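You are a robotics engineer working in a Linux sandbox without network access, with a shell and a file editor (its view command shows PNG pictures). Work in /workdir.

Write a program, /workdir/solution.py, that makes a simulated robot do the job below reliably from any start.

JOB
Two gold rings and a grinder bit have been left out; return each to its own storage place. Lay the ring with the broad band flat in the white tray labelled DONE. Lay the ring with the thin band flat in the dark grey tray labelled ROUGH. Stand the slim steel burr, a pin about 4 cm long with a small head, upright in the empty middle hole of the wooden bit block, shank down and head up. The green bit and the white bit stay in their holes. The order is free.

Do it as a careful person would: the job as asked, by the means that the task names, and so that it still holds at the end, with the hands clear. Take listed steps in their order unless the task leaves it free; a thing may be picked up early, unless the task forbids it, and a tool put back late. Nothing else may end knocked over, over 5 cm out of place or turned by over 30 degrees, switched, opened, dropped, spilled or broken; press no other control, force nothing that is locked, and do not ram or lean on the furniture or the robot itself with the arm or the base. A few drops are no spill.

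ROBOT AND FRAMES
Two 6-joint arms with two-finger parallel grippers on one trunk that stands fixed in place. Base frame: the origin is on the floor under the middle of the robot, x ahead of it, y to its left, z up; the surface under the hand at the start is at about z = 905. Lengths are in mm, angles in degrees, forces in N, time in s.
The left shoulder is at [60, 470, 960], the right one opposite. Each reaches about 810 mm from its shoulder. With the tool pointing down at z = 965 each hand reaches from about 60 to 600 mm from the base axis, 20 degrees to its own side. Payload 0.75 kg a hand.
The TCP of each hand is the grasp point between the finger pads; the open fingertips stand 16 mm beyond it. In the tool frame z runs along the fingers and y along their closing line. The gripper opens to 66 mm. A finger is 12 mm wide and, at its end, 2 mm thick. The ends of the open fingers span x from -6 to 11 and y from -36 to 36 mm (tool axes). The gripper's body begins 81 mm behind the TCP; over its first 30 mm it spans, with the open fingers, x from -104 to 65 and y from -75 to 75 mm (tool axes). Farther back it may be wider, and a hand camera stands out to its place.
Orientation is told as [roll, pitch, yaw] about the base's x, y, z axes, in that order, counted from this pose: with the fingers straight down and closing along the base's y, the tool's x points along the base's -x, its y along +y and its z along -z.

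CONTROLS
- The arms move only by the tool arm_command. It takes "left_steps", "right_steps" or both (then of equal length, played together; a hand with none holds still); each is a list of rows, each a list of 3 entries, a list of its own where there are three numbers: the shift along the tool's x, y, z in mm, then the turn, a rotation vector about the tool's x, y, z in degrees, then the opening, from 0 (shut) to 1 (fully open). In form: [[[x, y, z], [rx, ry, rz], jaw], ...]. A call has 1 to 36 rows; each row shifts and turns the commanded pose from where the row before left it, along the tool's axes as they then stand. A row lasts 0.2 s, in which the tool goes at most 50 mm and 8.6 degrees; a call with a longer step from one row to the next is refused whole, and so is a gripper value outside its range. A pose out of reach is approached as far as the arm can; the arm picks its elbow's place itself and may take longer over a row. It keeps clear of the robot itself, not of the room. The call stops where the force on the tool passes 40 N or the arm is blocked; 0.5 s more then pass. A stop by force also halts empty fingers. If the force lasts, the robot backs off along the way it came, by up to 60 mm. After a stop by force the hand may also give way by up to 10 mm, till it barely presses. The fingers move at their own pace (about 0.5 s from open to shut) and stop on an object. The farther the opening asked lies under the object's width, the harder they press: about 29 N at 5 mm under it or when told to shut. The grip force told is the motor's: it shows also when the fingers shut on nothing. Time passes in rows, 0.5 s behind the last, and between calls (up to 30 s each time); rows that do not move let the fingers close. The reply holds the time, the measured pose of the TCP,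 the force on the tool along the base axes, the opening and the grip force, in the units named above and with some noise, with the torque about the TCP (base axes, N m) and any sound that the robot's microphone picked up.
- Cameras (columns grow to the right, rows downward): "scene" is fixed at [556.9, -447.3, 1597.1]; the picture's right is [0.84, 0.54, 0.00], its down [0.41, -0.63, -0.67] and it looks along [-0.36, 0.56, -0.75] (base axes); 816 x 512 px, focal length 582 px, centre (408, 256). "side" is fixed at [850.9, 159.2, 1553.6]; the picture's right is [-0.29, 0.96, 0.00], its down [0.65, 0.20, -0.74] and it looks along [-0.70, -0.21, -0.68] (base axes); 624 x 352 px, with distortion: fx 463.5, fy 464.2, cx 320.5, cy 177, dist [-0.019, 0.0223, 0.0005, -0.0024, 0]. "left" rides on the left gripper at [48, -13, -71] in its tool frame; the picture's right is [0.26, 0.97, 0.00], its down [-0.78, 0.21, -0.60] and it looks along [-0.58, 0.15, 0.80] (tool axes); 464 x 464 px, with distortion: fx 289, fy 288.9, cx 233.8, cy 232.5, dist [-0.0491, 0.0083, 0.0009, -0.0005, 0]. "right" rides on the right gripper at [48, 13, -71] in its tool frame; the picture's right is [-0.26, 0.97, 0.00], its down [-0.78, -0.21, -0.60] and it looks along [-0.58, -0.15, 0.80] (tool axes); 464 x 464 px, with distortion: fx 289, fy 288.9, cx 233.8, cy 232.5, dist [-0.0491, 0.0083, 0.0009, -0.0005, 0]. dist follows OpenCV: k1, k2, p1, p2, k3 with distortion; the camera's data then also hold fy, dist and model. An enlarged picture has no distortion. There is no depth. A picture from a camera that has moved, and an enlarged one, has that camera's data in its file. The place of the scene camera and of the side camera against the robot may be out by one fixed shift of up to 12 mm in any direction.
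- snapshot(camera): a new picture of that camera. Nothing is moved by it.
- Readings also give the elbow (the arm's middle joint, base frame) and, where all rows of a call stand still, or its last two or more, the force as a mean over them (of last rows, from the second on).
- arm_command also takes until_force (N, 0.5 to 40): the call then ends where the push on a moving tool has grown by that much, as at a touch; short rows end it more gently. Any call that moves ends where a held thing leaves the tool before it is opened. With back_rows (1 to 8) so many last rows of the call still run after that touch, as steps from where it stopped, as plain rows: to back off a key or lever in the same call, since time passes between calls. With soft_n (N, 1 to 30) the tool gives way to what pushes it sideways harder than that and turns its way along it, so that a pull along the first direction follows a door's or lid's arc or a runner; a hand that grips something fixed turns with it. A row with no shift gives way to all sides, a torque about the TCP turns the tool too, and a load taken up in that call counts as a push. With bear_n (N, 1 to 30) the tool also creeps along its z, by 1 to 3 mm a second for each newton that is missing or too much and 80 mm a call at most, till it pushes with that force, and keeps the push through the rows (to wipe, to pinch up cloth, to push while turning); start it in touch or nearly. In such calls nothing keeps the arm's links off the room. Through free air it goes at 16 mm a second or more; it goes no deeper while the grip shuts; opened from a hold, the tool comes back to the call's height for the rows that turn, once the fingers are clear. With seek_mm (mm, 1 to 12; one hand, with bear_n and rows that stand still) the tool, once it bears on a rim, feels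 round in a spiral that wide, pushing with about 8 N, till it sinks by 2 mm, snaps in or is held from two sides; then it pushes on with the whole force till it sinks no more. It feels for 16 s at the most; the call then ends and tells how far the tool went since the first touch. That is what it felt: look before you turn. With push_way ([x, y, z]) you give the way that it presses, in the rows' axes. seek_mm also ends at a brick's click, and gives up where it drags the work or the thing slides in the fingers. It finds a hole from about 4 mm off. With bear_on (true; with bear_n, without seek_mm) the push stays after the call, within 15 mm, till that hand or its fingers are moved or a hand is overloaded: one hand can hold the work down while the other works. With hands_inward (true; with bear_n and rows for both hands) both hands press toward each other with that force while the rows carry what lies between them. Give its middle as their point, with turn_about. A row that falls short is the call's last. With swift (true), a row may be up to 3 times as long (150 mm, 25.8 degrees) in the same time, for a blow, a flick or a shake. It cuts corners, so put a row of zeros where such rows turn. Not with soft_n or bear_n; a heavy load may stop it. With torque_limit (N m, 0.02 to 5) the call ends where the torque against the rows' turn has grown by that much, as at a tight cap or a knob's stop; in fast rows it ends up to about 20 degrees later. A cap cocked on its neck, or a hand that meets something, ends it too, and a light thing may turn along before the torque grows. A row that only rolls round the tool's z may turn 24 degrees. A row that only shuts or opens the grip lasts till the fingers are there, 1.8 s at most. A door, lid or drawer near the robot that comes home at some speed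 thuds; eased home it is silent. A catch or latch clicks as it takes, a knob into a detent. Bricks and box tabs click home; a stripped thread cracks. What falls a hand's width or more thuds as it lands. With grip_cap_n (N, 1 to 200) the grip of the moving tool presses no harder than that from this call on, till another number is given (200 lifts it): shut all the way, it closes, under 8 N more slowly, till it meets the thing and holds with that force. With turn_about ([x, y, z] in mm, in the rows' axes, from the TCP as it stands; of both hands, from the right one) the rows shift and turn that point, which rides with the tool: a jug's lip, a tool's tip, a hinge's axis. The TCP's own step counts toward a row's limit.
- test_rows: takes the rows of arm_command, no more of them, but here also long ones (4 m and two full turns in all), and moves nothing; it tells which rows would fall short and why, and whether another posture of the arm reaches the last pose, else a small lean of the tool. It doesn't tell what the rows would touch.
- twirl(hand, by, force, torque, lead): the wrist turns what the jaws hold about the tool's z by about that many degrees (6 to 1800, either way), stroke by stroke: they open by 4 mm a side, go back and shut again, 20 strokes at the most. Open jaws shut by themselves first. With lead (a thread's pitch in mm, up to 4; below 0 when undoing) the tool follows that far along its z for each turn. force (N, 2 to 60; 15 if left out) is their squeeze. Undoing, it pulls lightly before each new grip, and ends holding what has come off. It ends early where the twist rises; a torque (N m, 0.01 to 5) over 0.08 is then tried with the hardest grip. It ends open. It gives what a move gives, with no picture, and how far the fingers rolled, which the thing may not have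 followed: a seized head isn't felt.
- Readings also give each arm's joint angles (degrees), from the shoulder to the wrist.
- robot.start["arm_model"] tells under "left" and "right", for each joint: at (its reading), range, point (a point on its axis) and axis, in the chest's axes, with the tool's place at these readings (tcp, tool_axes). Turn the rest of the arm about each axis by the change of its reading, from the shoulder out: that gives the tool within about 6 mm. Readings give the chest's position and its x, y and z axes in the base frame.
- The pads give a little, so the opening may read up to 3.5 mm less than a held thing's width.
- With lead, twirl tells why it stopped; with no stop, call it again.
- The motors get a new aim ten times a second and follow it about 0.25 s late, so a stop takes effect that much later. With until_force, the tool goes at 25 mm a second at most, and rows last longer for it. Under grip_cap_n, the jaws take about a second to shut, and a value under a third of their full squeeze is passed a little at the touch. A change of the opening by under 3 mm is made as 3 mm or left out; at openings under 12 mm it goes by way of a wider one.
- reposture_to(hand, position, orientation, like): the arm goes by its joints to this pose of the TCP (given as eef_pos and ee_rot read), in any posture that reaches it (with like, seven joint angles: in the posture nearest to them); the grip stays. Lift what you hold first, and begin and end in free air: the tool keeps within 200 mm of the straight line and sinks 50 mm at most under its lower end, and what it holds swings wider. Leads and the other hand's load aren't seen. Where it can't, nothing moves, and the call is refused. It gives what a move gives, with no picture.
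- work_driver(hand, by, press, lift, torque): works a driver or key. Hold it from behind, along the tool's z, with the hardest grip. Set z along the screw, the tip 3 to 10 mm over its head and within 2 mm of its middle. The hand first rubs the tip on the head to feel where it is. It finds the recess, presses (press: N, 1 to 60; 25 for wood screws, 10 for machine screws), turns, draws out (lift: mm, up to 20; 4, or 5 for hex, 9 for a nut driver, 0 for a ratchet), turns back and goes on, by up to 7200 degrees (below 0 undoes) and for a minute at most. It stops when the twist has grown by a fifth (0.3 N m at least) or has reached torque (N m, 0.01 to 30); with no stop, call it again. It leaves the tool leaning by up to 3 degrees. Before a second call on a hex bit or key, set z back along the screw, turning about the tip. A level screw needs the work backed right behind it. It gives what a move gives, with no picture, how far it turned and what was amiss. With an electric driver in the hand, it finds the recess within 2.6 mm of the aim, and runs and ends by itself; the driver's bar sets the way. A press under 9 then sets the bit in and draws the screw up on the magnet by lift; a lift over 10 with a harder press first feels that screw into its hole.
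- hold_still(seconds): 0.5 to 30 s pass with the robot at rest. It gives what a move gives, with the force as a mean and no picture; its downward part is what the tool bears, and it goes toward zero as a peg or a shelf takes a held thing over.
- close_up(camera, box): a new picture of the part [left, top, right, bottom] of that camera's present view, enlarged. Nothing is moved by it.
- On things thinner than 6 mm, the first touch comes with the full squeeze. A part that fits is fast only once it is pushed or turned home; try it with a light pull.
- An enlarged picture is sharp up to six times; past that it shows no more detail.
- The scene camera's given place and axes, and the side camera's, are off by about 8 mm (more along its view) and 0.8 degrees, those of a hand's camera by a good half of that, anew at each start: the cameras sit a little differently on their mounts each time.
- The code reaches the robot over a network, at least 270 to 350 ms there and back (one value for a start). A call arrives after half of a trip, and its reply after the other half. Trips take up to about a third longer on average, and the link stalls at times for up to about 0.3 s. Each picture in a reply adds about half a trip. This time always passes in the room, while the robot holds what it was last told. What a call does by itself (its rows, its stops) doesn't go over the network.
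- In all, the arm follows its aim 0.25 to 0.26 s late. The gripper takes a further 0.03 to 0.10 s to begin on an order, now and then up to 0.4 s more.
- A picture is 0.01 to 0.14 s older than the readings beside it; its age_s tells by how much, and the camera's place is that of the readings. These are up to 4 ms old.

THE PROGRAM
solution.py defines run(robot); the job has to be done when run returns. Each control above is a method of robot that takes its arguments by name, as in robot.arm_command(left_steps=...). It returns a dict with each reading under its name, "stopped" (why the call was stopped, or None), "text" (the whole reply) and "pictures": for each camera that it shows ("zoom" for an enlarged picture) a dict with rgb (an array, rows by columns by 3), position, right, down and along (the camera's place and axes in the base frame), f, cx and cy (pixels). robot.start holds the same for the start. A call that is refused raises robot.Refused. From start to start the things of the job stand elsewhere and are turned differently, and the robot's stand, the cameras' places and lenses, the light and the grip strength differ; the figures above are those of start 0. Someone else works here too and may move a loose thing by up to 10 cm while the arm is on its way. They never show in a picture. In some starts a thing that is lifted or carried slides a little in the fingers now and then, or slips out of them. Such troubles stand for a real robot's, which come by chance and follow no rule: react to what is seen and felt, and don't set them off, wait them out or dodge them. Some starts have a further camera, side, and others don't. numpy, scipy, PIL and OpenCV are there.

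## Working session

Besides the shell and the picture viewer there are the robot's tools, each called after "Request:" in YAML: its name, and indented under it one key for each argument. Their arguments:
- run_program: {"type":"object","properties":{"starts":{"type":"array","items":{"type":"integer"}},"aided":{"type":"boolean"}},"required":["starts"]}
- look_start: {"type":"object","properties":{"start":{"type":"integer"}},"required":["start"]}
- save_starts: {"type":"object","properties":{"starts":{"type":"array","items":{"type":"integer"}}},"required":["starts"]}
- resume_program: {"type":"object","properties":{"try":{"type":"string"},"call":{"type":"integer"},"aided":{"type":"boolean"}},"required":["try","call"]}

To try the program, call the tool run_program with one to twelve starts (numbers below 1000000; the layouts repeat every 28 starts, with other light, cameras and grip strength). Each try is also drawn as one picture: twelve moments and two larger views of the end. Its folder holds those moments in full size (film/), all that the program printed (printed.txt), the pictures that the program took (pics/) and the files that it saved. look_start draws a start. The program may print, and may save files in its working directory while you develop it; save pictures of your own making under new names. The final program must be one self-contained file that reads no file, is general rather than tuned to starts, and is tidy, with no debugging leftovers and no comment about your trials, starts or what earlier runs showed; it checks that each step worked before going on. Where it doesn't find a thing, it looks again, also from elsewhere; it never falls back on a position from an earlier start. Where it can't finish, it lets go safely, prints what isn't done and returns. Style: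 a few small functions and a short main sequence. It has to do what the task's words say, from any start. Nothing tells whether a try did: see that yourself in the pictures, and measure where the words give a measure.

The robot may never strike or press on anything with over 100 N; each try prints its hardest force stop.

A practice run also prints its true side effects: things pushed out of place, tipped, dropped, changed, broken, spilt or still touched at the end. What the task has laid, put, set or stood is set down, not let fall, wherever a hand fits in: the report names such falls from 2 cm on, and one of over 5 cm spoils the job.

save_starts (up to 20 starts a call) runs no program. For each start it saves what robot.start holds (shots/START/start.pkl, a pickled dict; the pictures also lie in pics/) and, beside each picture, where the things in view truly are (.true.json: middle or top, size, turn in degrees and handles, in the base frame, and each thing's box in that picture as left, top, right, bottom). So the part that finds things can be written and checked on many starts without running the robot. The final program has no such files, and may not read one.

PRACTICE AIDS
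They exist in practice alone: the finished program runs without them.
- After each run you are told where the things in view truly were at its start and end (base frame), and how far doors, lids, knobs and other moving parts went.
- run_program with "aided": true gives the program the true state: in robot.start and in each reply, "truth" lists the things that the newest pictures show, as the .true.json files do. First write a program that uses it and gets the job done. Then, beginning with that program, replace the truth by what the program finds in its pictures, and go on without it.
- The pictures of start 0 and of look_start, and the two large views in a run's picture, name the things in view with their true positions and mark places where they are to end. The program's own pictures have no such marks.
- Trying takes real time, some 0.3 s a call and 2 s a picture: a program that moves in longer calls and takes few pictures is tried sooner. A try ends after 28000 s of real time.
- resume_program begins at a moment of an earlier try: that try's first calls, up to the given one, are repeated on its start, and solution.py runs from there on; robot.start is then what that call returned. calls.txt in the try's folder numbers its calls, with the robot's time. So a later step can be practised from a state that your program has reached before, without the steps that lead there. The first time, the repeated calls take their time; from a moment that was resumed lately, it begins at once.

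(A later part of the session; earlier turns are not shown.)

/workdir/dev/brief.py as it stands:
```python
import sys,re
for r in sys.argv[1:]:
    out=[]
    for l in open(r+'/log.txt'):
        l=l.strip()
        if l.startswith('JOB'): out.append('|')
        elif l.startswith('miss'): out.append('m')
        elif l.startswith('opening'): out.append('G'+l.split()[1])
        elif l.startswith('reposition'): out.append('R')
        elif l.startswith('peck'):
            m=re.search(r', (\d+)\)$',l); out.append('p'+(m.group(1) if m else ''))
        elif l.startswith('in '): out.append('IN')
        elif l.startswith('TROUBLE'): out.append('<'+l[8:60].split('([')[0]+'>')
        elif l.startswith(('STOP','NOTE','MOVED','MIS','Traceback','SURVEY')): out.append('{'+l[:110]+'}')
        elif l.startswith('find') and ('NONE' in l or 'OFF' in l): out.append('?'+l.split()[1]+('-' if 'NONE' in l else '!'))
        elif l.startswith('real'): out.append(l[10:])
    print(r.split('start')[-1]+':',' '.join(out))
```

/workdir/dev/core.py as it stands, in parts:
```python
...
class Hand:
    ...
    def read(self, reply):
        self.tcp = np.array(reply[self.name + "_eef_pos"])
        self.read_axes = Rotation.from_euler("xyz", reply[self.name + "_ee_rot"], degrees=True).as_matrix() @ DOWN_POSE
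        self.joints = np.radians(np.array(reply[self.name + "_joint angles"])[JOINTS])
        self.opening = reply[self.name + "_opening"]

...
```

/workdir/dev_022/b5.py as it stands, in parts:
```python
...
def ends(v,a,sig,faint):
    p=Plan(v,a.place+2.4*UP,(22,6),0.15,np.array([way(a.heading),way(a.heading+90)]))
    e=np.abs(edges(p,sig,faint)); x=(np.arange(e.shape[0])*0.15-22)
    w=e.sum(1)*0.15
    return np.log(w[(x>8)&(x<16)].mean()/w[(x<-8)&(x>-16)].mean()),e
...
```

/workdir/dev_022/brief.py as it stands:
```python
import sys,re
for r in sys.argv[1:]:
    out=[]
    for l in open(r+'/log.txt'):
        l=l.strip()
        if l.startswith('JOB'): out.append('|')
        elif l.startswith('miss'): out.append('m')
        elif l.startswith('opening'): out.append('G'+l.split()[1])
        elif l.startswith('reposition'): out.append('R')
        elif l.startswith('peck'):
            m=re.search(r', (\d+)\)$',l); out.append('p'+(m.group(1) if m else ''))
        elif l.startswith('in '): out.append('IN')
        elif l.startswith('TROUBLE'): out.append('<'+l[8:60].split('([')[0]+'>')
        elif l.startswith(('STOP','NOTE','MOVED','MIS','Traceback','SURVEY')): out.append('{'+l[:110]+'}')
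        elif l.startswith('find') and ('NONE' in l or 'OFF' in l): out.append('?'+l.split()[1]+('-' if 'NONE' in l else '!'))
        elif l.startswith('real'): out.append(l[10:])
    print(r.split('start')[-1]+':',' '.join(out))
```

```bash
cd /workdir; cat dev/see.py; cat dev/spy.py; cat dev/ed.py
```

```text
# ---------------------------------------------------------------- seeing

Thing = namedtuple("Thing", "score place heading trait", defaults=[0.0, 0.0])    # trait: a ring's band, a tray's shade


def stroke(points, weight=1.0):
    """Line segments through some points and their mirror images: rows of start, end and weight."""
    z = np.array(points, float) @ [1, 1j]
    return np.array([[a, b, weight] for line in (z, z.conj()) for a, b in zip(line, line[1:])])


def box(x, y, cut):
    return stroke([(x, 0), (x, y - cut), (x - cut, y), (cut - x, y), (-x, y - cut), (-x, 0)])


BLOCK_TOP, BIT_MIDDLE, TRAY_FLOOR = 20.0, 43.0, 3.0
TRAY_RIM, BLOCK_EDGE = box(69, 49, 6), box(45, 20, 1)
HOLE = np.vstack([stroke([1.75 * way(angle)[:2] for angle in np.linspace(0, 100, 9)])]      # near rim and shaded far wall
                 + [stroke([(1.2, y), (-0.5, y)], 0.3) for y in (0.3, 0.9)])
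HEAD = np.array([(6.8, 1.5), (8.8, 2.6), (11.5, 3.0), (15, 2.3), (19, 0.4)])
FLUTES = np.vstack([stroke(HEAD, 1.3)] + [stroke(HEAD * [1, k], 0.3) for k in (0.25, 0.5, 0.75)])
BURR = np.vstack([FLUTES, stroke([(-19, 1.5), (6.8, 1.5)]), stroke([(-19, 0), (-19, 1.3)], 4)]
                 + [stroke([(21 * end, y), (30 * end, y)], -0.5) for end in (-1, 1) for y in (0.7, 1.5)])
SHANK_END = np.vstack([stroke([(-4, 1.5), (-0.3, 1.5)]), stroke([(-0.1, 1.3), (0.35, 0.5), (0.35, 0)], 2),
                       stroke([(1.2, 1.5), (4, 1.5)], -1)])


def edges(plan, sigma, faint):
    """Edge strength (0 to 1) with the doubled direction as its phase."""
    smooth = blur(plan.log, sigma / plan.step)
    square = ((np.gradient(smooth, axis=0) + 1j * np.gradient(smooth, axis=1)) ** 2).mean(-1) / plan.step ** 2
    return square / (np.abs(square) + faint ** 2) * shrink(plan.seen, int(2 * sigma / plan.step) + 1)


def correlate(image, kernel):
    return cv2.filter2D(np.float32(image), -1, np.float32(kernel), borderType=cv2.BORDER_CONSTANT)


def follow(field, outline, heading, step):
    """For each point of a plan, how well the edges follow an outline laid there."""
    ends, weights = outline[:, :2] * np.exp(1j * np.radians(heading)) / step, outline[:, 2].real
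    radius = int(np.abs(ends).max()) + 2
    kernel = np.zeros((2 * radius + 1,) * 2, complex)
    for (a, b), weight in zip(ends, weights):
        points = np.linspace(a, b, int(2 * abs(b - a)) + 2)
        index = (np.round([points.real, points.imag]) + radius).astype(int)
        np.add.at(kernel, tuple(index), -weight * (b - a) ** 2 / abs(b - a) / len(points))
    kernel /= np.abs(ends[:, 1] - ends[:, 0]) @ np.maximum(weights, 0)
    return correlate(field.real, kernel.real) + correlate(field.imag, kernel.imag)


def spots(reach, step):
    return grid(*[np.arange(-(reach // step), reach // step + 1) * step] * 2)


def slab(half, heading, reach, step):
    return blur(np.all(np.abs(spots(reach, step) @ turn(heading * UP)[:2, :2]) < half, -1), 1)


def likeness(image, shape, window, faint):
    """For each point of an image, its correlation with a shape laid there; contrast under `faint` counts less."""
    window = window / window.sum()
    shape = shape - (shape * window).sum()
    spread = np.abs(correlate(image ** 2, window) - correlate(image, window) ** 2)
    return correlate(image, shape * window) / np.sqrt((shape ** 2 * window).sum() * (spread + faint ** 2))


def excess(plan, channel, other):
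    """By how much one colour outweighs another more than it does on the bench."""
    ratio = plan.log[..., channel] - plan.log[..., other]
    return (ratio - np.median(ratio[plan.seen | ~plan.seen.any()])) * plan.seen


def summits(plan, scores, within, headings=(0,), count=1):
    """The best few places near a plan's middle, out of one score map for each heading."""
    things, near = [], np.all(np.abs(plan.points - plan.middle)[..., :2] < within, -1)
    for _ in range(count):
        index, score = peak(np.where(near, scores, -1))
        things.append(Thing(score, plan.point(index[1:]), np.interp(index[0], range(len(headings)), headings)))
        near &= np.linalg.norm(plan.points - things[-1].place, axis=-1) > 40
    return things


def trays_in(view, around, within):
    plan, headings = Plan(view, at_height(around, 15), within + 110, 2.0), range(-3, 184, 3)
    field, calm = edges(plan, 1.6, 0.015), 1 - blur(np.abs(edges(plan, 2.0, 0.05)), 20)
    trays = summits(plan, [follow(field, TRAY_RIM, h, plan.step) * calm for h in headings], within, headings, 2)

    def shade(tray):
        out = np.max(np.abs((plan.points - tray.place) @ turn(tray.heading * UP))[..., :2] - [70, 50], -1)
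        light = plan.log.mean(-1) + 5 * excess(plan, 0, 2)      # the grey tray is darker and bluer than the white one
        return np.median(light[plan.seen & (out < -20)]) - np.median(light[plan.seen & (out > 10) & (out < 70)])

    return [tray._replace(trait=shade(tray)) for tray in trays if tray.score > 0.35]


def greenness(plan):
    return np.minimum(excess(plan, 1, 0), excess(plan, 1, 2))


def blocks_in(view, around, within):
    """A wooden oblong under the green bit, heading toward that bit."""
    plan = Plan(view, at_height(around, BIT_MIDDLE), within + 50, 1.0)
    green = summits(plan, [blur(greenness(plan), 1.5)], within + 35)[0]
    if green.score < 0.2:
        return []
    plan, headings = Plan(view, at_height(green.place, BLOCK_TOP), 130, 1.5), range(-4, 185, 4)
    wood, field = np.clip(excess(plan, 0, 1) / 0.25, 0, 1), edges(plan, 1.3, 0.02)
    scores = [follow(field, BLOCK_EDGE, h, plan.step) * likeness(wood, *(slab(half, h, 90, plan.step) for half in ((46, 22), (75, 50))), 0.1)
              for h in headings]
    return [block._replace(heading=block.heading + 180 * ((green.place - block.place) @ way(block.heading) < 0))
            for block in summits(plan, scores, 42, headings) if block.score > 0.25]


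def rings_in(view, around, within):
    plan = Plan(view, at_height(around, 2.5), within + 20, 0.8)
    radius = np.linalg.norm(spots(17, plan.step), axis=-1)
    scores = likeness(blur(excess(plan, 0, 2), 1), blur(np.abs(radius - 8.7) < 1.5, 1), radius < 17, 0.02)
    return [ring for ring in summits(plan, [scores], within, count=3) if ring.score > 0.45]


def rods_in(view, around, within):
    """Short thin things that lie apart from others, as the burr does."""
    plan, headings = Plan(view, at_height(around, 2), within + 45, 1.0), range(-10, 191, 10)
    grey = np.uint8(plan.log.mean(-1) * 45)
    mark = np.minimum(cv2.absdiff(grey, cv2.medianBlur(grey, 15)) / 45, 0.25) * shrink(plan.seen, 2)
    scores = [likeness(mark, *(slab(half, h, 45, plan.step) for half in ((19, 2), (42, 14))), 0.01) for h in headings]
    return [rod for rod in summits(plan, scores, within, headings, 3) if rod.score > 0.5]


def ring_at(view, around, within):
    """Match the gold shape that a flat ring has from this side, for bands of various heights."""
    plan, bands = Plan(view, around, within + 18, 0.25), np.arange(3.0, 7.1, 0.5)
    slant, flat = (around - view.place)[:2] / (view.place - around)[2], spots(18, plan.step)
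    hoops = {z: np.abs(np.linalg.norm(flat - z * slant, axis=-1) - 9.2) < 0.7 for z in np.arange(0.25, 7, 0.25)}
    gold, *shapes = (np.dstack(np.gradient(blur(image, 2))) for image in
                     [-np.expm1(-excess(plan, 0, 2)) * plan.rgb[..., 0]]
                     + [np.any([hoop for z, hoop in hoops.items() if z < band], 0) for band in bands])
    scores = [np.pad(cv2.matchTemplate(gold, shape, cv2.TM_CCORR_NORMED), len(flat) // 2) for shape in shapes]
    score, place, band, _ = summits(plan, scores, within, bands)[0]
    return Thing(score, place, 0.0, band)


def ring_in(view, guess, within):
    """The best match at any distance, as the camera's height over the ring is known only roughly."""
    ray = ring_at(view, guess.place, within).place - view.place
    return max((ring_at(view, hit(view.place, ray, BENCH + z), 6) for z in range(-18, 28, 3)), key=lambda ring: ring.score)


def burr_in(view, guess, within):
    """Match the outline of the lying burr."""
    plan, headings = Plan(view, at_height(guess.place, 2.4), within + 24, 0.25), guess.heading + np.arange(-15, 16, 3)
    field = edges(plan, 0.25, 0.1)
    burr = summits(plan, [follow(field, BURR, h, plan.step) for h in headings], within, headings)[0]
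    return burr._replace(place=at_height(burr.place, 0))


def burrs_in(view, around, within):
    """A rod that has the burr's outline; its head is at the end where the sharp edges spread wider."""
    def widening(burr):
        ends = [Plan(view, at_height(burr.place + end * way(burr.heading), 2.4), (4, 6), 0.15, turn(burr.heading * UP).T[:2]) for end in (12, -12)]
        head, shank = (np.abs(edges(end, 0.15, 0.2)).mean() + 0.01 for end in ends)
        return np.log(head / shank)

    burrs = [burr_in(view, rod._replace(heading=wrap(rod.heading + half_turn)), 8)
             for rod in rods_in(view, around, within)[:1] if rod.score > 0.62 for half_turn in (0, 180)]
    burrs = [burr._replace(trait=widening(burr)) for burr in burrs]
    say('   burrs', [(round(float(b.score), 2), round(b.trait, 2)) for b in burrs])
    return [burr for burr in burrs if burr.score > 0.45 and burr.trait > 0.12]


def hole_in(view, around, within):
    plan = Plan(view, around, within + 3, 0.1)
    return summits(plan, [follow(edges(plan, 0.15, 0.12), HOLE, heading_of(view.place - around), plan.step)], within)[0]


def facing(view, middle, along, half, step=0.1):
    """A plan that faces the camera, with its rows running along a direction in space."""
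    return Plan(view, middle, half, step, np.array([along, unit(np.cross(along, middle - view.place))]))


def middle_hole(view, block):
    """Roughly where the block's middle hole is seen, going by the green bit beside it."""
    beside = 30 * way(block.heading) + (BIT_MIDDLE - BLOCK_TOP) * UP
    green = at_height(block.place, BLOCK_TOP) + beside
    plan = facing(view, green, UP, 60, 0.5)
    bit = slab((8, 3), 0, 14, plan.step)
    index, score = peak(correlate(np.clip(greenness(plan), 0, 0.4), bit - bit.mean()) / bit.sum())
    say('   green', round(float(score), 2), plan.point(index) - green)
    if score < 0.1:
        raise Trouble("the green bit is not in sight")
    ray = unit(plan.point(index) - view.place)
    return view.place + ray * ((green - view.place) @ ray) - beside


def hole_by_size(view, hole, heading):
    """Slide the hole along its line of sight till the block's shape has the size that it has in the picture."""
    corners, ray = np.array(list(itertools.product((-44.2, 44.2), (-19.5, 19.5), (-BLOCK_TOP, 0)))), unit(hole - view.place)
    red = np.log((view.rgb[..., 0] + 8.0) / (view.rgb[..., 1] + 8.0))
    wood = (np.clip((red - np.percentile(red[view.free > 0], 25)) / 0.25, 0, 1) - 0.5) * view.free

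    def overlap(option):
        return (view.cover(hole + option[0] * ray + corners @ turn((heading + option[1]) * UP).T) * wood).sum()

    return hole + ray * max(itertools.product(range(-45, 46), range(-12, 13, 3)), key=overlap)[0]


def shank_end_in(view, end, shank, within):
    """Where the held burr's shank ends, from the fingertips in tool axes."""
    plan = facing(view, view.tcp + view.tool @ (TIP + end), view.tool @ shank, np.add(within, 5))
    index, score = peak(follow(edges(plan, 0.12, 0.2), SHANK_END, 0, plan.step)[50:-50, 50:-50])
    return Thing(score, view.tool.T @ (plan.point(index + 50) - view.tcp) - TIP)


def head_above(view, hole):
    """How well the burr's grey head shows, by both its flanks, where it is when the burr stands in this hole."""
    plan = facing(view, hole + 24 * UP, UP, (16, 13), 0.15)
    field, flanks = edges(plan, 0.25, 0.1), np.split(stroke([(-7, 2.0), (-4, 2.8), (-0.5, 3.0), (3, 2.5), (6, 1.4)]), 2)
    scores = [np.min([follow(field, flank, 0, plan.step / scale) for flank in flanks], 0) for scale in (0.9, 1, 1.1)]
    grey = np.abs(blur(plan.log[..., 0] - plan.log[..., 2], 10)) < 0.35
    return (np.max(scores, 0) * grey)[60:-60, 30:-30].max()


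import pickle as _pickle, time as _time, traceback as _tb
_out = open("log.txt", "w")
_KEPT, SEEN, _NOW = [], {}, {}
np.set_printoptions(precision=2, suppress=True, linewidth=200)
def say(*a):
    print(*a, file=_out, flush=True)
def tr(n='steel burr bit'):
    t = SEEN.get(n); return t and (t['centre'], t['tilt'])
TRUE = {'broad ring':'broad cast ring','thin ring':'rough ring','white tray':'white ring tray','grey tray':'grey ring tray','block':'wooden bit block','burr':'steel burr bit'}
def shown(name, thing):
    if not thing: return 'NONE ' + str(tr(TRUE[name]))
    t = SEEN.get(TRUE[name]); d = (thing.place - t['centre'])[:2] if t else np.zeros(2)
    return f"{thing.score:.2f} {thing.place[:2]} h{thing.heading:.0f} t{thing.trait:.2f} d{d.round()}" + (' OFF' if np.linalg.norm(d) > 32 else '')
class Spy:
    def __init__(s, robot):
        s.robot, s.start, s.Refused, s.n = robot, robot.start, robot.Refused, 0
        s.note(robot.start)
    def note(s, r):
        if 'clock' in r: _NOW['clock'] = r['clock']
        for t in r.get('truth') or []:
            if 'centre' in t:
                o = SEEN.get(t['name']); SEEN[t['name']] = t
                if o and np.linalg.norm(np.subtract(o['centre'], t['centre'])) > 8 and t['name'] in ('white ring tray','grey ring tray','wooden bit block'): say('   MOVED', t['name'], o['centre'], t['centre'])
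    def __getattr__(s, name):
        f = getattr(s.robot, name)
        def call(**kw):
            r = f(**kw); s.n += 1; s.note(r)
            if r.get("stopped"): say("   STOP call", s.n, r["stopped"], r.get('left_eef_pos'), r.get('right_eef_pos'))
            if "sound" in r["text"] or "hear" in r["text"] or "short" in r["text"]: say("   NOTE", s.n, [l for l in r["text"].split("\n") if "sound" in l or "hear" in l or "short" in l])
            return r
        return call
def keep(tag, view, **more):
    d = dict(view.__dict__); d["rgb"] = cv2.imencode(".png", view.rgb)[1]; d["free"] = cv2.imencode(".png", view.free)[1]
    _KEPT.append((tag, d, dict(more, truth=dict(SEEN))))
    return view
_run = run
def run(robot):
    t = _time.time()
    try:
        _run(Spy(robot))
    except Exception:
        say(_tb.format_exc()); print(_tb.format_exc()[-300:])
    say("real time", round(_time.time() - t), "cpu", round(_time.process_time()))
    _pickle.dump(_KEPT, open("views.pkl", "wb"))
def sub(path, pairs):
    s=open(path).read()
    for a,b in pairs:
        assert s.count(a)==1,(path,a,s.count(a))
        s=s.replace(a,b)
    open(path,'w').write(s)
def cut(path,a,b,new):
    s=open(path).read(); i=s.index(a); j=s.index(b,i) if b else len(s)
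    open(path,'w').write(s[:i]+new+s[j:])
c,e,j='/workdir/dev/core.py','/workdir/dev/see.py','/workdir/dev/job.py'
def build():
    s=''.join(open(f'/workdir/dev/{f}.py').read() for f in ('core','see','job','spy')); compile(s,'s','exec'); open('/workdir/solution.py','w').write(s)
```

```bash
cd /workdir; for s in 1000 1001 1004 1010; do echo "=== $s"; grep -E "touch \[|TROUBLE|opening|JOB|miss" runs/026_start$s/log.txt | cut -c1-220; done
```

```text
=== 1000
TROUBLE the white tray was taken for the grey tray None
TROUBLE the broad ring was taken for the thin ring None
JOB the broad ring is not in the white tray
   touch [11.9 11.9 10.3  9.   5.1  4.1  1.   0.4  0.3]
  miss [0.69 0.16 0.19] [ 0.    0.   -0.33] 0.0
  opening 19.4
   touch [18.3 17.9 15.7 13.2 10.7  8.1  5.8  4.4  2.6  0.8  0.7  0.6]
JOB the thin ring is not in the grey tray
   touch [9.6 9.3 6.5 6.2 6.  4.1 3.5 0.8 0.8 0.7]
  miss [0.51 0.43 0.42] [ 0.    0.   -0.71] 0.0
  opening 20.2
   touch [12.8 13.  13.6 14.6 11.1]
TROUBLE the thin ring does not come to rest where it should None
   touch [16.8 16.6 15.9 15.2 14.9]
   touch [12.8 12.5 10.4 10.3  8.2  2.3  1.9  1.2  1.2]
  miss [0.7  0.02 0.95] [ 0.    0.   -1.16] 0.0
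  opening 20.0
   touch [13.8 11.7 11.8  9.1  8.6  8.   5.   3.3  1.1 -0.5 -0.6 -0.7]
JOB the burr does not stand in the block
   touch [3.3 3.4 3.8 3.7 2.2]
  miss [2.9  1.46 0.1 ] [ 0.    0.   -2.24] 0.39706604182720184
   touch [-1.7 -1.4 -1.5 -1.6 -1.7]
  miss [2.24 0.7  0.36] [ 0.    0.   -0.53] 0.39943550527095795
   touch [-0.5 -1.5 -1.5 -1.5 -1.4]
  miss [3.27 0.91 0.4 ] [0.   0.   0.83] -0.09067726694047451
   touch [5.3 4.8 4.4 4.3 2.4 2.3 0.5 0.6 0.6]
  miss [0.16 0.73 0.01] [0.   0.   0.24] -3.337451308965683
  opening 1.9
   touch [15.4 12.9 13.  13.  12.8]
TROUBLE the burr does not come to rest where it should None
   touch [18.1 18.3 18.1 16.1 14.8 12.8 12.5  8.2  5.7  3.7  1.7  0.2  0.1  0.2]
   touch [13.  13.2 12.9 11.3  8.1  7.6  1.4 -0.1 -0.2 -0.3]
  miss [1.71 1.49 0.15] [0.  0.  0.3] 0.3847765624523163
  opening 1.9
   touch [20.5 16.5 16.7 15.4 12.6 11.7  6.7  5.5  1.3  1.2  0.   0.1  0.1]
   touch [14.9 14.1 13.9  9.4  9.4  8.6  3.3  3.1 -0.2 -0.3 -0.2]
  miss [1.01 2.15 0.06] [0.   0.   0.17] -0.3508286476135254
  opening 1.9
   touch [14.7 14.5 12.6 12.4 12.2  7.1  6.4  3.8  1.6  0.2  0.2  0.2]
   touch [13.2 13.4 12.5 10.8  7.7  4.3  3.6  2.  -1.9 -3.8 -4.1 -4.1]
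  miss [3.08 3.79 0.15] [0.   0.   4.05] 0.4172874838113785
   touch [6.8 6.4 6.1 0.5 0.5 0. ]
  miss [1.21 2.09 0.15] [0.   0.   4.05] 3.991428405046463
   touch [5.3 5.2 5.5 3.6 0.  0.  0. ]
  miss [1.81 0.67 0.05] [0.   0.   4.05] -0.23166509717702866
   touch [ 4.7  4.6  4.2  1.3 -0.1 -0.2 -0.1]
  miss [1.23 0.07 0.2 ] [0.  0.  4.1] 0.3291279450058937
   touch [ 6.2  6.6  4.3  4.   0.5 -0.5 -0.5 -0.4]
  miss [0.55 0.06 0.21] [0.  0.  4.5] -0.11500222608447075
  opening 1.9
TROUBLE the right arm stopped: stopped in row 10 (right hand): the held thing left the tool; the commanded pose is now the measured one None
   touch [15.1 15.2 14.8 14.4 10.5  8.9  2.8  2.7 -1.  -1.8 -1.9]
  miss [1.14 1.84 0.47] [0.   0.   1.85] 0.5855968147516251
  opening 1.9
   touch [20.5 20.4 16.9 14.3 11.9 11.4  7.3  3.8  2.7  0.6  0.6  0.6]
   touch [13.5 13.5 12.4 11.7  8.4  6.7  6.7  6.7  6.8]
  miss [1.06 0.22 0.06] [ 0.    0.   -6.78] 5.422546774148941
  opening 1.4
   touch [11.  10.1 10.4 10.4 10.4  8.5  6.8  5.6  3.2  2.7  1.8  1.8  1.7  1.7]
  sized [ 415.81 -138.83  924.04] touch [ 414.11 -132.28  925.74]
   touch [ 6.1  6.6  6.8  6.3  2.8  2.6  0.5 -0.6 -0.9 -4.2 -4.6 -5.6]
JOB the broad ring is not in the white tray
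JOB the thin ring is not in the grey tray
JOB the burr does not stand in the block
=== 1001
TROUBLE the white tray was taken for the grey tray None
TROUBLE the broad ring was taken for the thin ring None
JOB the broad ring is not in the white tray
   touch [12.  12.2 12.   9.7  7.2  4.4  3.6  3.6  3.6]
  miss [2.25 2.9  0.01] [ 0.    0.   -3.62] 0.0
   touch [1.1 0.5 0.7 0.5 0.2]
  miss [0.46 0.28 0.12] [ 0.    0.   -3.78] 0.0
  opening 20.1
   touch [16.7 16.7 16.7 12.1 11.4  8.   6.9  2.4  1.2  0.4  0.3]
JOB the thin ring is not in the grey tray
   touch [12.9 12.8 12.5  9.4  8.   3.2  3.   1.3  1.3  1.3]
  miss [2.24 2.25 0.11] [ 0.    0.   -1.34] 0.0
   touch [ 0.8  1.1  1.2  1.1 -0.2]
  miss [0.67 0.11 0.18] [ 0.    0.   -1.18] 0.0
  opening 18.6
   touch [12.3 10.9 10.9 12.  11.7]
TROUBLE the thin ring does not come to rest where it should None
   touch [23.7 23.1 18.7 18.4 14.8 12.1 11.8  9.1  5.1  1.6  0.3  0.3  0.2]
   touch [12.9 12.9 12.8  9.   6.   5.5  1.2  1.1  1.1]
  miss [2.24 1.47 0.01] [ 0.    0.   -1.09] 0.0
   touch [3.  2.9 2.7 0.3 0.2 0.2]
  miss [0.99 0.54 0.18] [ 0.    0.   -1.26] 0.0
  opening 18.6
   touch [11.6 11.6 13.  12.2 10.3]
TROUBLE the thin ring does not come to rest where it should None
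   touch [21.8 20.7 17.7 17.3 13.4 12.4  9.2  5.1  4.7  0.3 -0.2 -0.3]
   touch [13.1 13.  12.7  9.2  8.9  5.   1.4  1.4  1.4]
  miss [2.25 1.7  0.23] [ 0.    0.   -1.44] 0.0
   touch [ 3.7  3.1  2.8  1.3  0.1 -0.1 -0.1]
  miss [0.68 0.39 0.05] [ 0.    0.   -1.37] 0.0
  opening 18.6
   touch [15.3 13.8 13.3 12.9  9.5  5.6  5.5  1.7  1.1  1. ]
JOB the burr does not stand in the block
   touch [12.6 12.7 12.5  8.7  8.2  4.   3.3  2.5  2.4  2.5]
  miss [2.   3.64 1.2 ] [ 0.    0.   -2.48] 0.05359017290174961
   touch [3.1 1.9 1.6 1.1 1.2]
  miss [0.16 0.71 0.24] [ 0.    0.   -3.63] -0.05199597403407097
  opening 1.9
   touch [8.5 8.7 8.7 8.3 7.9 7.  6.4 4.2 2.3 2.  1.2 1.1 1. ]
  sized [ 512.72 -337.3   919.52] touch [ 515.39 -333.66  920.51]
   touch [ 9.   8.9  7.5  5.8  4.5  4.1  3.5  1.4 -2.6 -2.6 -4.5 -4.7 -6.9]
JOB the broad ring is not in the white tray
JOB the thin ring is not in the grey tray
JOB the burr does not stand in the block
=== 1004
TROUBLE the white tray was taken for the grey tray None
TROUBLE the broad ring was taken for the thin ring None
JOB the broad ring is not in the white tray
   touch [13.7 13.2 12.2  8.8  5.9  4.3  0.4 -0.2 -0.4]
  miss [4.09 1.82 0.14] [0.  0.  0.4] 0.0
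   touch [0.2 0.7 0.7 0.3 0.2]
  miss [1.27 0.66 0.03] [0.   0.   0.22] 0.0
  opening 18.6
   touch [19.2 18.6 17.2 13.5 12.   9.   6.4  4.3  2.1  1.5  1.5  1.5]
JOB the thin ring is not in the grey tray
   touch [2.7 2.2 2.9 3.  3.7]
  miss [0.48 2.32 0.02] [ 0.    0.   -3.74] 0.0
  opening 0.0
TROUBLE the thin ring was not gripped None
   touch [14.5 12.3  9.7  9.2  5.1  3.6  0.   0.   0. ]
  miss [2.85 2.85 0.01] [ 0.    0.   -0.04] 0.0
   touch [ 2.1  2.3 -0.1 -0.2 -0.2 -0.2 -0.2]
  miss [0.54 1.19 0.19] [0.  0.  0.2] 0.0
  opening 20.2
   touch [19.3 19.3 16.7 15.  12.8 11.4  5.1  5.1  4.5  0.7  0.7  0.4]
JOB the burr does not stand in the block
   touch [5.3 5.4 5.6 5.  5.1]
  miss [0.48 0.9  0.19] [ 0.    0.   -5.13] -3.243573546409607
  opening 0.0
TROUBLE the burr was not gripped None
   touch [14.6 14.6 14.2 11.4  8.8  8.1  2.3  1.8  0.6  0.5  0.5]
  miss [0.02 1.02 0.16] [ 0.    0.   -0.51] -0.04710385948419571
  opening 1.8
   touch [19.3 18.3 18.  13.2 12.9 12.1  6.6  6.1  1.6  1.1  0.4  0.4]
   touch [15.4 15.3 15.  13.  10.1  6.   3.2  1.9  1.4  1.4]
  miss [3.11 2.72 0.33] [ 0.    0.   -1.38] 0.7738922238349915
   touch [6.8 7.2 3.3 1.3 1.  0.8]
  miss [1.18 1.63 0.48] [ 0.    0.   -2.15] -0.2674862891435623
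  opening 1.8
   touch [6.1 7.1 6.6 6.5 6.4 3.9 3.5 1.3 0.9 0.8]
  sized [ 495.44 -100.8   924.46] touch [494.87 -95.2  925.3 ]
   touch [ 4.6  5.7  5.3  4.1  4.   2.1  1.6  1.8 -0.6 -0.6 -0.7]
   touch [ 6.5  6.6  6.9  6.2  6.   5.3  4.2  0.3 -0.7 -2.1 -2.  -2.6]
   touch [7.  7.1 6.8 5.8 1.8 1.8 1.5 1.5]
   touch [5.7 5.4 5.3 5.1 4.6 4.  1.4 1.4 1.4]
   touch [5.9 5.4 5.6 5.8 5.4 1.4 2.2 1.4]
   touch [6.8 7.3 7.5 6.8 6.6 5.5 4.7 1.  0.  0.1 0.1]
   touch [ 6.6  7.1  7.2  6.4  6.   5.7  3.7  2.7  1.3 -0.4 -0.4 -0.4]
   touch [ 8.   7.7  7.6  6.   6.   5.3  4.1  3.2 -2.  -3.3 -3.9 -4.9 -7.2]
JOB the broad ring is not in the white tray
JOB the thin ring is not in the grey tray
JOB the burr does not stand in the block
=== 1010
TROUBLE the white tray was taken for the grey tray None
TROUBLE the broad ring was taken for the thin ring None
JOB the broad ring is not in the white tray
   touch [13.  11.9 11.   7.9  5.   4.5  0.5 -0.3 -0.3]
  miss [4.29 0.7  0.07] [0.   0.   0.34] 0.0
   touch [1.8 1.9 1.7 0.  0. ]
  miss [0.52 0.4  0.23] [0.   0.   0.33] 0.0
  opening 19.7
   touch [14.5 14.6 13.3 12.   7.1  7.1  6.1  2.   1.2  1.1]
JOB the thin ring is not in the grey tray
   touch [8.1 7.6 7.8 7.3 7.4]
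  miss [1.7  0.68 0.02] [ 0.    0.   -7.39] 0.0
  opening 0.0
TROUBLE the thin ring was not gripped None
   touch [10.5  9.4  9.4  8.5  8.2  6.8  1.7  1.6  0.8]
  miss [0.09 1.21 0.1 ] [ 0.    0.   -0.82] 0.0
  opening 19.7
   touch [12.3 11.9 10.4 10.7 10.7]
TROUBLE the thin ring does not come to rest where it should None
   touch [14.6 14.7 15.  14.  14. ]
   touch [8.2 9.2 8.  8.  7.8]
  miss [2.71 0.84 0.03] [ 0.    0.   -7.81] 0.0
   touch [2.2 2.  1.3 1.1 1.2]
  miss [0.62 0.25 0.02] [ 0.    0.   -9.04] 0.0
  opening 0.0
TROUBLE the thin ring was not gripped None
   touch [9.2 9.3 9.2 8.9 6.4 4.  3.8 1.2 1.1 1.1]
  miss [0.29 1.9  0.49] [ 0.    0.   -1.09] 0.0
  opening 18.7
   touch [12.6 12.6 11.8 10.5 10.7]
TROUBLE the thin ring does not come to rest where it should None
   touch [17.4 17.6 17.4 13.6 13.5 12.2  6.9  6.6  1.5  1.4 -0.6 -0.6 -0.7]
   touch [10.5 10.9 10.8  8.1  5.5  4.5  3.3  1.2  1.1  1.1]
  miss [0.33 1.24 0.42] [ 0.    0.   -1.12] 0.0
  opening 18.4
   touch [12.6 12.6 10.6  9.9  8.9  8.8  6.7  2.4  1.9  1.8  1.7]
JOB the burr does not stand in the block
   touch [12.8 12.4 12.1  9.   8.7  6.3  3.9  1.6  0.3  0.3  0.3]
  miss [0.27 0.99 0.05] [ 0.    0.   -0.33] 1.644162118434906
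  opening 1.7
   touch [18.4 16.8 15.3 13.4 10.4  7.7  4.6  4.1  0.7 -0.2 -0.2]
   touch [13.2 13.1 10.6  7.9  5.4  2.8  0.7 -0.5 -0.6 -0.5]
  miss [2.71 1.92 0.11] [0.   0.   0.54] -0.32314275205135345
   touch [-0.  -0.1 -0.1 -0.2 -0.2]
  miss [0.42 0.65 0.03] [0.   0.   0.71] -0.8474136292934418
  opening 1.7
   touch [8.8 8.3 8.3 8.2 8.  7.1 4.6 3.4 3.2 1.5 1.5 1.4]
  sized [ 498.71 -270.24  920.69] touch [ 491.67 -270.85  922.1 ]
   touch [5.4 5.5 5.3 5.3 5.2 2.1 0.8 0.2 0.2]
   touch [ 6.9  6.9  6.7  6.   3.2  1.5  1.   0.6  0.1 -0.  -0. ]
   touch [ 6.   6.   5.5  5.1  3.1  1.9  0.3 -0.2 -0.2]
   touch [ 8.   7.1  6.7  5.4  4.8  2.7  1.1 -1.4 -2.8 -3.  -4.8 -5.4]
JOB the broad ring is not in the white tray
JOB the thin ring is not in the grey tray
JOB the burr does not stand in the block
```

```bash
cd /workdir; grep -n -A22 "def touch" dev_022/core.py; python3 - <<'E'
import glob,re,numpy as np,collections
init={2.5:collections.Counter(),1.5:collections.Counter()}; mid={2.5:collections.Counter(),1.5:collections.Counter()}; ends={2.5:[],1.5:[]}
for f in sorted(glob.glob('runs/026*/log.txt')):
    L=open(f).read().split('\n')
    for i,l in enumerate(L):
        if 'touch [' in l and 'sized' not in l:
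            h=np.array(l.split('[')[1].split(']')[0].split(),float)
            step=1.5 if ('peck' in ' '.join(L[i+1:i+2]) or 'sized' in L[i+1]) else 2.5
            low,still,moved=h[0],0,False
            for x in h[1:]:
                if low-x>0.4*step:
                    (mid if moved else init)[step][still]+=1
                    low,still,moved=x,0,True
                else: still+=1
            ends[step].append(h[-1])
for s in (2.5,1.5):
    print(s,'init',sorted(init[s].items()),'mid',sorted(mid[s].items()))
    print(np.sort(ends[s]))
E
```

```text
305:    def touch(self, level, step=2.5, depth=15.0):
306-        """Sink in short steps until the hand rests on something, or is `depth` under the level where it should."""
307-        aim, still, trace = self.tip[2], 0, []
308-        while self.tip[2] > level - depth and self.tip[2] < aim + 14 and still < (2 if self.tip[2] < level + 2.5 else 4):
309-            before, aim = self.tip[2], aim - step
310-            self.nod(aim)
311-            still = still + 1 if before - self.tip[2] < 0.2 * step else 0
312-            trace.append(self.tip[2] - level)  # DEV
313-        say('   touch', np.array(trace))
314-
315-    def grip(self, opening):
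316-        self.jaw = opening
317-        self.send([self.aim] * 3)
318-
319-    def given_mount(self, picture):
320-        """Place and axes of the camera in the tool frame, as a picture and the readings give them."""
321-        return self.read_axes.T @ (picture["position"] - self.tcp), self.read_axes.T @ camera_axes(picture)
322-
323-    def reading_of(self, picture):
324-        """The TCP and the tool's axes when a picture was taken, free of the readings' noise."""
325-        place, axes = (np.mean(part, 0) for part in zip(*self.given))
326-        tool = camera_axes(picture) @ axes.T
327-        return picture["position"] - tool @ place, tool
2.5 init [(0, 21), (1, 54), (2, 51), (3, 16)] mid [(0, 306), (1, 93), (2, 8)]
[-7.  -6.3 -4.1 -3.1 -2.5 -2.  -1.9 -1.7 -1.6 -1.5 -1.4 -1.3 -0.9 -0.8
 -0.8 -0.8 -0.7 -0.7 -0.7 -0.7 -0.7 -0.7 -0.6 -0.6 -0.6 -0.6 -0.5 -0.5
 -0.5 -0.5 -0.4 -0.4 -0.4 -0.4 -0.3 -0.3 -0.3 -0.3 -0.3 -0.3 -0.3 -0.3
 -0.3 -0.2 -0.2 -0.2 -0.2 -0.2 -0.2 -0.2 -0.2 -0.2 -0.2 -0.2 -0.1 -0.1
 -0.1 -0.1 -0.1 -0.1  0.   0.   0.   0.   0.   0.   0.1  0.1  0.1  0.1
  0.1  0.2  0.2  0.2  0.2  0.2  0.2  0.2  0.3  0.3  0.3  0.3  0.3  0.3
  0.4  0.4  0.4  0.4  0.4  0.5  0.5  0.5  0.6  0.6  0.6  0.6  0.6  0.7
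  0.7  0.7  0.8  0.8  0.8  0.8  0.9  1.   1.   1.   1.1  1.1  1.1  1.1
  1.1  1.2  1.2  1.2  1.2  1.2  1.2  1.3  1.3  1.4  1.4  1.4  1.5  1.5
  1.7  1.7  1.9  2.2  2.3  2.4  2.5  2.9  3.5  3.6  3.7  4.   4.   5.1
  5.3  5.5  5.9  6.8  7.   7.4  7.8  8.8  9.6 10.3 10.7 10.7 11.1 11.5
 11.5 11.7 12.8 13.4 14.  14.9]
1.5 init [(0, 5), (1, 7), (2, 13), (3, 8), (4, 8)] mid [(0, 108), (1, 45), (2, 3), (3, 1)]
[-7.2 -6.9 -6.2 -6.1 -6.  -6.  -5.8 -5.7 -5.6 -5.4 -5.  -5.  -2.6 -1.1
 -0.8 -0.7 -0.4 -0.4 -0.2 -0.   0.   0.1  0.2  0.3  0.3  0.3  0.3  0.3
  0.4  0.4  0.6  0.6  0.8  1.   1.   1.4  1.4  1.4  1.5  1.7  2.2]
```

```bash
cd /workdir; cat dev/brief2.sh; dev/brief2.sh runs/026* | sed 's/?[a-z]*! //g' | cut -c1-420; for s in 1005 1008; do echo "=== $s"; grep -E "find|leads|SURVEY|TROUBLE|JOB|burrs|STOP|NOTE" runs/026_start$s/log.txt | cut -c1-200; done
```

```text
python3 /workdir/dev/brief.py "$@" | sed 's/?white! ?grey! <the white tray was taken for the grey tray >/SWT/; s/?broad! ?thin! <the broad ring was taken for the thin ring >/SWR/; s/{SURVEY 1} //' | cut -c1-900
1000: <the white tray was taken for the grey tray None> <the broad ring was taken for the thin ring None> | m G19.4 | m G20.2 <the thin ring does not come to rest where it should > m G20.0 | R m m m m G1.9 <the burr does not come to rest where it should None> R m G1.9 R m G1.9 m m m m m G1.9 {STOP call 354 stopped in row 10 (right hand): the held thing left the tool; the commanded pose is now the meas} {NOTE 354 ['he
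1001: <the white tray was taken for the grey tray None> <the broad ring was taken for the thin ring None> | m m G20.1 | m m G18.6 <the thin ring does not come to rest where it should > m m G18.6 <the thin ring does not come to rest where it should > m m G18.6 | m m G1.9 p IN | | | 940 cpu 70
1002: <the broad ring was taken for the thin ring None> | m m G20.1 | m m G19.8 | R m G1.9 m m m G1.9 p IN | | | 815 cpu 68
1003: <the white tray was taken for the grey tray None> <the broad ring was taken for the thin ring None> | m G18.6 | m m G18.6 | R m G1.7 m m m G1.7 p IN | | | 812 cpu 65
1004: <the white tray was taken for the grey tray None> <the broad ring was taken for the thin ring None> | m m G18.6 | m G0.0 <the thin ring was not gripped None> m m G20.2 | R m G0.0 <the burr was not gripped None> R m G1.8 m m G1.8 p p p p p p p p IN | | | 1175 cpu 76
1005: <the white tray was taken for the grey tray None> | m G19.7 | m G19.4 ?thin- {SURVEY 2} | R m G1.7 m m G1.7 p p p p p IN | | | 1012 cpu 66
1006: <the white tray was taken for the grey tray None> | m G19.8 | m m m m G19.8 <the thin ring does not come to rest where it should > m G18.4 {STOP call 155 stopped in row 7 (left hand): the held thing left the tool; the commanded pose is now the measur} <the left arm stopped: stopped in row 7 (left hand): > ?thin- {SURVEY 2} m G19.3 | R m G1.6 m G1.8 p IN | | | 1037 cpu 78
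1007: <the white tray was taken for the grey tray None> <the broad ring was taken for the thin ring None> | m m G18.7 | m G18.6 <the thin ring does not come to rest where it should > m m G18.5 | R m m G1.8 m m m G1.8 p p IN | | | 998 cpu 71
1008: <the white tray was taken for the grey tray None> <the broad ring was taken for the thin ring None> | m m G18.6 | m m G19.7 | R m m G1.9 ?burr- {SURVEY 2} m m G1.4 p p p IN | | | 997 cpu 77
1009: <the white tray was taken for the grey tray None> <the broad ring was taken for the thin ring None> | m m G20.0 | m m G19.5 | m m G1.8 p IN | | | 710 cpu 65
1010: <the white tray was taken for the grey tray None> <the broad ring was taken for the thin ring None> | m m G19.7 | m G0.0 <the thin ring was not gripped None> m G19.7 <the thin ring does not come to rest where it should > m m G0.0 <the thin ring was not gripped None> m G18.7 <the thin ring does not come to rest where it should > m G18.4 | R m G1.7 m m G1.7 p p p p IN | | | 1129 cpu 81
1011: <the white tray was taken for the grey tray None> | m m m G19.5 | m m G19.8 | R m m G1.8 m m G1.8 p IN | | | 861 cpu 70
=== 1005
SURVEY 1
 leads white tray [(0.7, 438.0, -32.0), (0.68, 320.0, 282.0)]
 find white tray right 0.44 [428.39 -37.86] h88 t-0.68 d[0. 0.]
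 leads grey tray [(0.68, 320.0, 282.0)]
 find grey tray left 0.60 [321.65 280.4 ] h29 t0.08 d[0. 0.]
TROUBLE the white tray was taken for the grey tray None
 leads broad ring [(0.89, 340.0, 74.0), (0.89, 298.0, -30.0)]
 find broad ring left 0.86 [338.17  73.68] h0 t5.99 d[0. 0.]
 leads thin ring [(0.89, 298.0, -30.0)]
 find thin ring right 0.94 [299.24 -31.51] h0 t3.53 d[0. 0.]
 leads block [(0.71, 353.0, -280.0)]
 find block right 0.55 [ 351.2  -286.63] h200 t0.03 d[0. 0.]
 leads burr [(0.84, 343.0, -108.0), (0.69, 480.0, -108.0), (0.67, 526.0, -41.0), (0.66, 519.0, 39.0), (0.66, 342.0, -307.0)]
   burrs [(0.6, np.float32(-0.44)), (0.68, np.float32(0.51))]
 find burr right 0.68 [ 344.83 -108.91] h1 t0.51 d[0. 0.]
JOB the broad ring is not in the white tray
 find white tray left 0.60 [321.58 280.88] h30 t0.09 d[0. 0.]
 find broad ring left 0.87 [338.2   73.57] h0 t6.15 d[0. 0.]
 find white tray left 0.55 [319.84 276.9 ] h29 t0.07 d[0. 0.]
 find broad ring left 0.90 [315.94 280.28] h0 t5.12 d[0. 0.]
JOB the thin ring is not in the grey tray
 find grey tray right 0.57 [440.29 -34.79] h89 t-0.66 d[0. 0.]
 find thin ring right 0.94 [299.17 -31.63] h0 t3.52 d[0. 0.]
 find grey tray right 0.55 [436.64 -30.47] h90 t-0.68 d[0. 0.]
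 find thin ring right NONE None
SURVEY 2
 leads thin ring [(0.86, 441.0, -36.0)]
 find thin ring right 0.90 [436.83 -33.8 ] h0 t3.58 d[0. 0.]
JOB the burr does not stand in the block
 find block right 0.56 [ 351.62 -286.46] h200 t0.01 d[0. 0.]
   burrs [(0.61, np.float32(-0.51)), (0.69, np.float32(0.55))]
 find burr right 0.69 [ 344.02 -109.24] h1 t0.55 d[0. 0.]
 find block right 0.55 [ 350.82 -286.6 ] h201 t0.00 d[0. 0.]
   burrs [(0.58, np.float32(-0.23)), (0.69, np.float32(0.32))]
 find burr right 0.69 [ 340.04 -161.03] h-17 t0.32 d[0. 0.]
 find block right 0.55 [ 351.47 -285.17] h200 t0.64 d[0. 0.]
JOB the broad ring is not in the white tray
 find white tray left 0.58 [319.83 277.53] h29 t0.07 d[0. 0.]
 find broad ring left 0.90 [318.42 279.08] h0 t5.61 d[0. 0.]
JOB the thin ring is not in the grey tray
 find grey tray right 0.44 [430.5  -37.01] h90 t-0.68 d[0. 0.]
 find thin ring right 0.89 [442.06 -27.5 ] h0 t3.56 d[0. 0.]
JOB the burr does not stand in the block
 find block right 0.55 [ 351.6  -285.09] h200 t0.69 d[0. 0.]
=== 1008
SURVEY 1
 leads white tray [(0.75, 411.0, 20.0), (0.67, 375.0, 238.0)]
 find white tray left 0.65 [412.2   19.53] h97 t-0.71 d[0. 0.]
 leads grey tray [(0.67, 375.0, 238.0)]
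 find grey tray left 0.66 [378.43 236.12] h147 t-0.04 d[0. 0.]
TROUBLE the white tray was taken for the grey tray None
 leads broad ring [(0.9, 303.0, 10.0), (0.86, 257.0, 133.0), (0.47, 521.0, 71.0), (0.46, 487.0, -189.0), (0.46, 528.0, 258.0)]
 find broad ring left 0.93 [302.18  17.06] h0 t3.67 d[0. 0.]
 leads thin ring [(0.86, 257.0, 133.0), (0.47, 521.0, 71.0), (0.46, 487.0, -189.0), (0.46, 528.0, 258.0)]
 find thin ring left 0.86 [259.55 129.55] h0 t5.98 d[0. 0.]
TROUBLE the broad ring was taken for the thin ring None
 leads block [(0.61, 442.0, -196.0)]
 find block right 0.69 [ 441.82 -194.52] h43 t-0.00 d[0. 0.]
 leads burr [(0.84, 339.0, -110.0), (0.78, 529.0, -42.0), (0.76, 521.0, 249.0), (0.73, 511.0, 184.0), (0.67, 372.0, -1.0)]
   burrs [(0.63, np.float32(-0.52)), (0.69, np.float32(0.57))]
 find burr right 0.69 [ 338.3  -105.03] h2 t0.57 d[0. 0.]
JOB the broad ring is not in the white tray
 find white tray left 0.67 [378.3  236.36] h147 t-0.04 d[0. 0.]
 find broad ring left 0.87 [259.59 129.16] h0 t6.02 d[0. 0.]
 find white tray left 0.66 [380.31 239.98] h147 t-0.05 d[0. 0.]
 find broad ring left 0.88 [379.47 239.79] h0 t5.37 d[0. 0.]
JOB the thin ring is not in the grey tray
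 find grey tray left 0.66 [411.9   19.54] h97 t-0.72 d[0. 0.]
 find thin ring left 0.94 [302.01  17.48] h0 t3.98 d[0. 0.]
 find grey tray left 0.62 [409.47  17.61] h97 t-0.73 d[0. 0.]
 find thin ring left 0.87 [406.54  35.5 ] h0 t3.50 d[0. 0.]
JOB the burr does not stand in the block
 find block right 0.70 [ 441.56 -194.47] h43 t-0.00 d[0. 0.]
   burrs [(0.6, np.float32(-0.5)), (0.69, np.float32(0.55))]
 find burr right 0.69 [ 338.25 -105.38] h2 t0.55 d[0. 0.]
 find block right 0.70 [ 441.65 -194.53] h43 t-0.00 d[0. 0.]
   burrs [(0.6, np.float32(-0.2)), (0.62, np.float32(0.1))]
 find burr right NONE None
SURVEY 2
 leads burr [(0.81, 320.0, -105.0), (0.77, 240.0, 120.0), (0.73, 240.0, 267.0), (0.69, 358.0, 44.0), (0.69, 514.0, 142.0)]
   burrs [(0.62, np.float32(-0.15)), (0.65, np.float32(0.18))]
 find burr right 0.65 [ 318.05 -100.35] h-99 t0.18 d[0. 0.]
 find block right 0.67 [ 441.82 -195.32] h43 t0.71 d[0. 0.]
JOB the broad ring is not in the white tray
 find white tray left 0.63 [380.48 239.86] h147 t-0.05 d[0. 0.]
 find broad ring left 0.88 [379.48 240.  ] h0 t5.40 d[0. 0.]
JOB the thin ring is not in the grey tray
 find grey tray left 0.63 [410.24  17.58] h97 t-0.72 d[0. 0.]
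 find thin ring left 0.87 [406.54  35.6 ] h0 t3.68 d[0. 0.]
JOB the burr does not stand in the block
 find block right 0.67 [ 442.12 -195.2 ] h43 t0.71 d[0. 0.]
```

```bash
cd /workdir; cat dev/pick.py dev/ld.py dev/tagged.py; python3 dev/tagged.py close runs/026_start1005 runs/026_start1008; tail -15 runs/026_start1005/printed.txt
```

```text
import sys; sys.path.insert(0,'/workdir/dev')
from ld import *
class View: pass
cols=int(sys.argv[1]); scale=float(sys.argv[2]); ims=[];lab=[]
for a in sys.argv[3:]:
    r,ks=a.split(':'); L=load(glob.glob('/workdir/runs/*'+r)[-1] if False else 'runs/'+r,View)
    if ks=='?': print([(k,t,m.get('name','')) for k,(t,v,m) in enumerate(L)][:110]); continue
    for k in eval('['+ks+']'):
        tag,v,m=L[k]; im=bgr(v.rgb); im[cv2.Canny(v.free*255,50,100)>0]=(0,0,255)
        ims.append(im); lab.append(f'{r.split("start")[-1]}:{k} {tag} {m.get("name","")}')
if ims: mont(ims,cols,'/workdir/out/m1.png',scale,lab)
import pickle,cv2,numpy as np,sys,glob
sys.path.insert(0,'/workdir/dev')
from mont import mont
np.set_printoptions(precision=2,suppress=True,linewidth=200)
def load(run,View):
    out=[]
    for tag,d,more in pickle.load(open(f'{run}/views.pkl','rb')):
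        v=View.__new__(View); v.__dict__=dict(d); v.rgb=cv2.imdecode(d['rgb'],1); v.free=cv2.imdecode(d['free'],0)
        out.append((tag,v,more))
    return out
def bgr(a): return np.clip(a,0,255).astype(np.uint8)[...,::-1].copy()
import re,json
def surveys(r,G):
    """first survey's views with the height offset taken out and the masks redrawn; truth at the start"""
    L=[(v,m) for t,v,m in load(r,G['View']) if t=='survey'][:8]
    off=[float(re.search(r'\[(.*?)\]',l).group(1).split()[3]) for l in open(r+'/log.txt') if l.startswith('bias')]
    out=[]
    for v,m in L:
        d=off[m['hand']=='right']*G['UP']; tcp=v.tcp-d
        pic=dict(rgb=v.rgb,f=v.focal[0],fy=v.focal[1],cx=v.centre[0],cy=v.centre[1],dist=[v.k1,v.k2])
        w=G['View'](pic,v.place-d,v.axes,[tcp+(G['TIP']+G['finger'](m.get('opening',65.9),s,0.8))@v.tool.T for s in (-1,1)]); w.tcp,w.tool=tcp,v.tool; out.append(w)
    n=int(r.split('start')[-1]); T={}
    for p in glob.glob(f'/workdir/shots/{n}/pics/*.true.json'):
        T.update({t['name']:t for t in json.load(open(p))['things'] if 'centre' in t})
    return out,{**L[-1][1]['truth'],**T}
import sys; sys.path.insert(0,'/workdir/dev')
from ld import *
class View: pass
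for r in sys.argv[2:]:
    print(r,[k for k,(t,v,m) in enumerate(load('runs/'+r,View)) if t+m.get('name','') in sys.argv[1].split(',')])Traceback (most recent call last):
  File "/workdir/dev/tagged.py", line 5, in <module>
    print(r,[k for k,(t,v,m) in enumerate(load('runs/'+r,View)) if t+m.get('name','') in sys.argv[1].split(',')])
                                          ~~~~^^^^^^^^^^^^^^^^
  File "/workdir/dev/ld.py", line 7, in load
    for tag,d,more in pickle.load(open(f'{run}/views.pkl','rb')):
                                  ~~~~^^^^^^^^^^^^^^^^^^^^^^^^^
FileNotFoundError: [Errno 2] No such file or directory: 'runs/runs/026_start1005/views.pkl'
```

```bash
cd /workdir; python3 dev/tagged.py "closethin ring" 026_start1005; python3 dev/tagged.py "closeburr" 026_start1008
```

```text
026_start1005 [13, 23, 27, 38, 100]
026_start1008 [15, 31, 36, 47]
```

```bash
cd /workdir; python3 dev/pick.py 3 1 026_start1005:27,38,100 026_start1008:31,36,47
```

```text
(no output)
```

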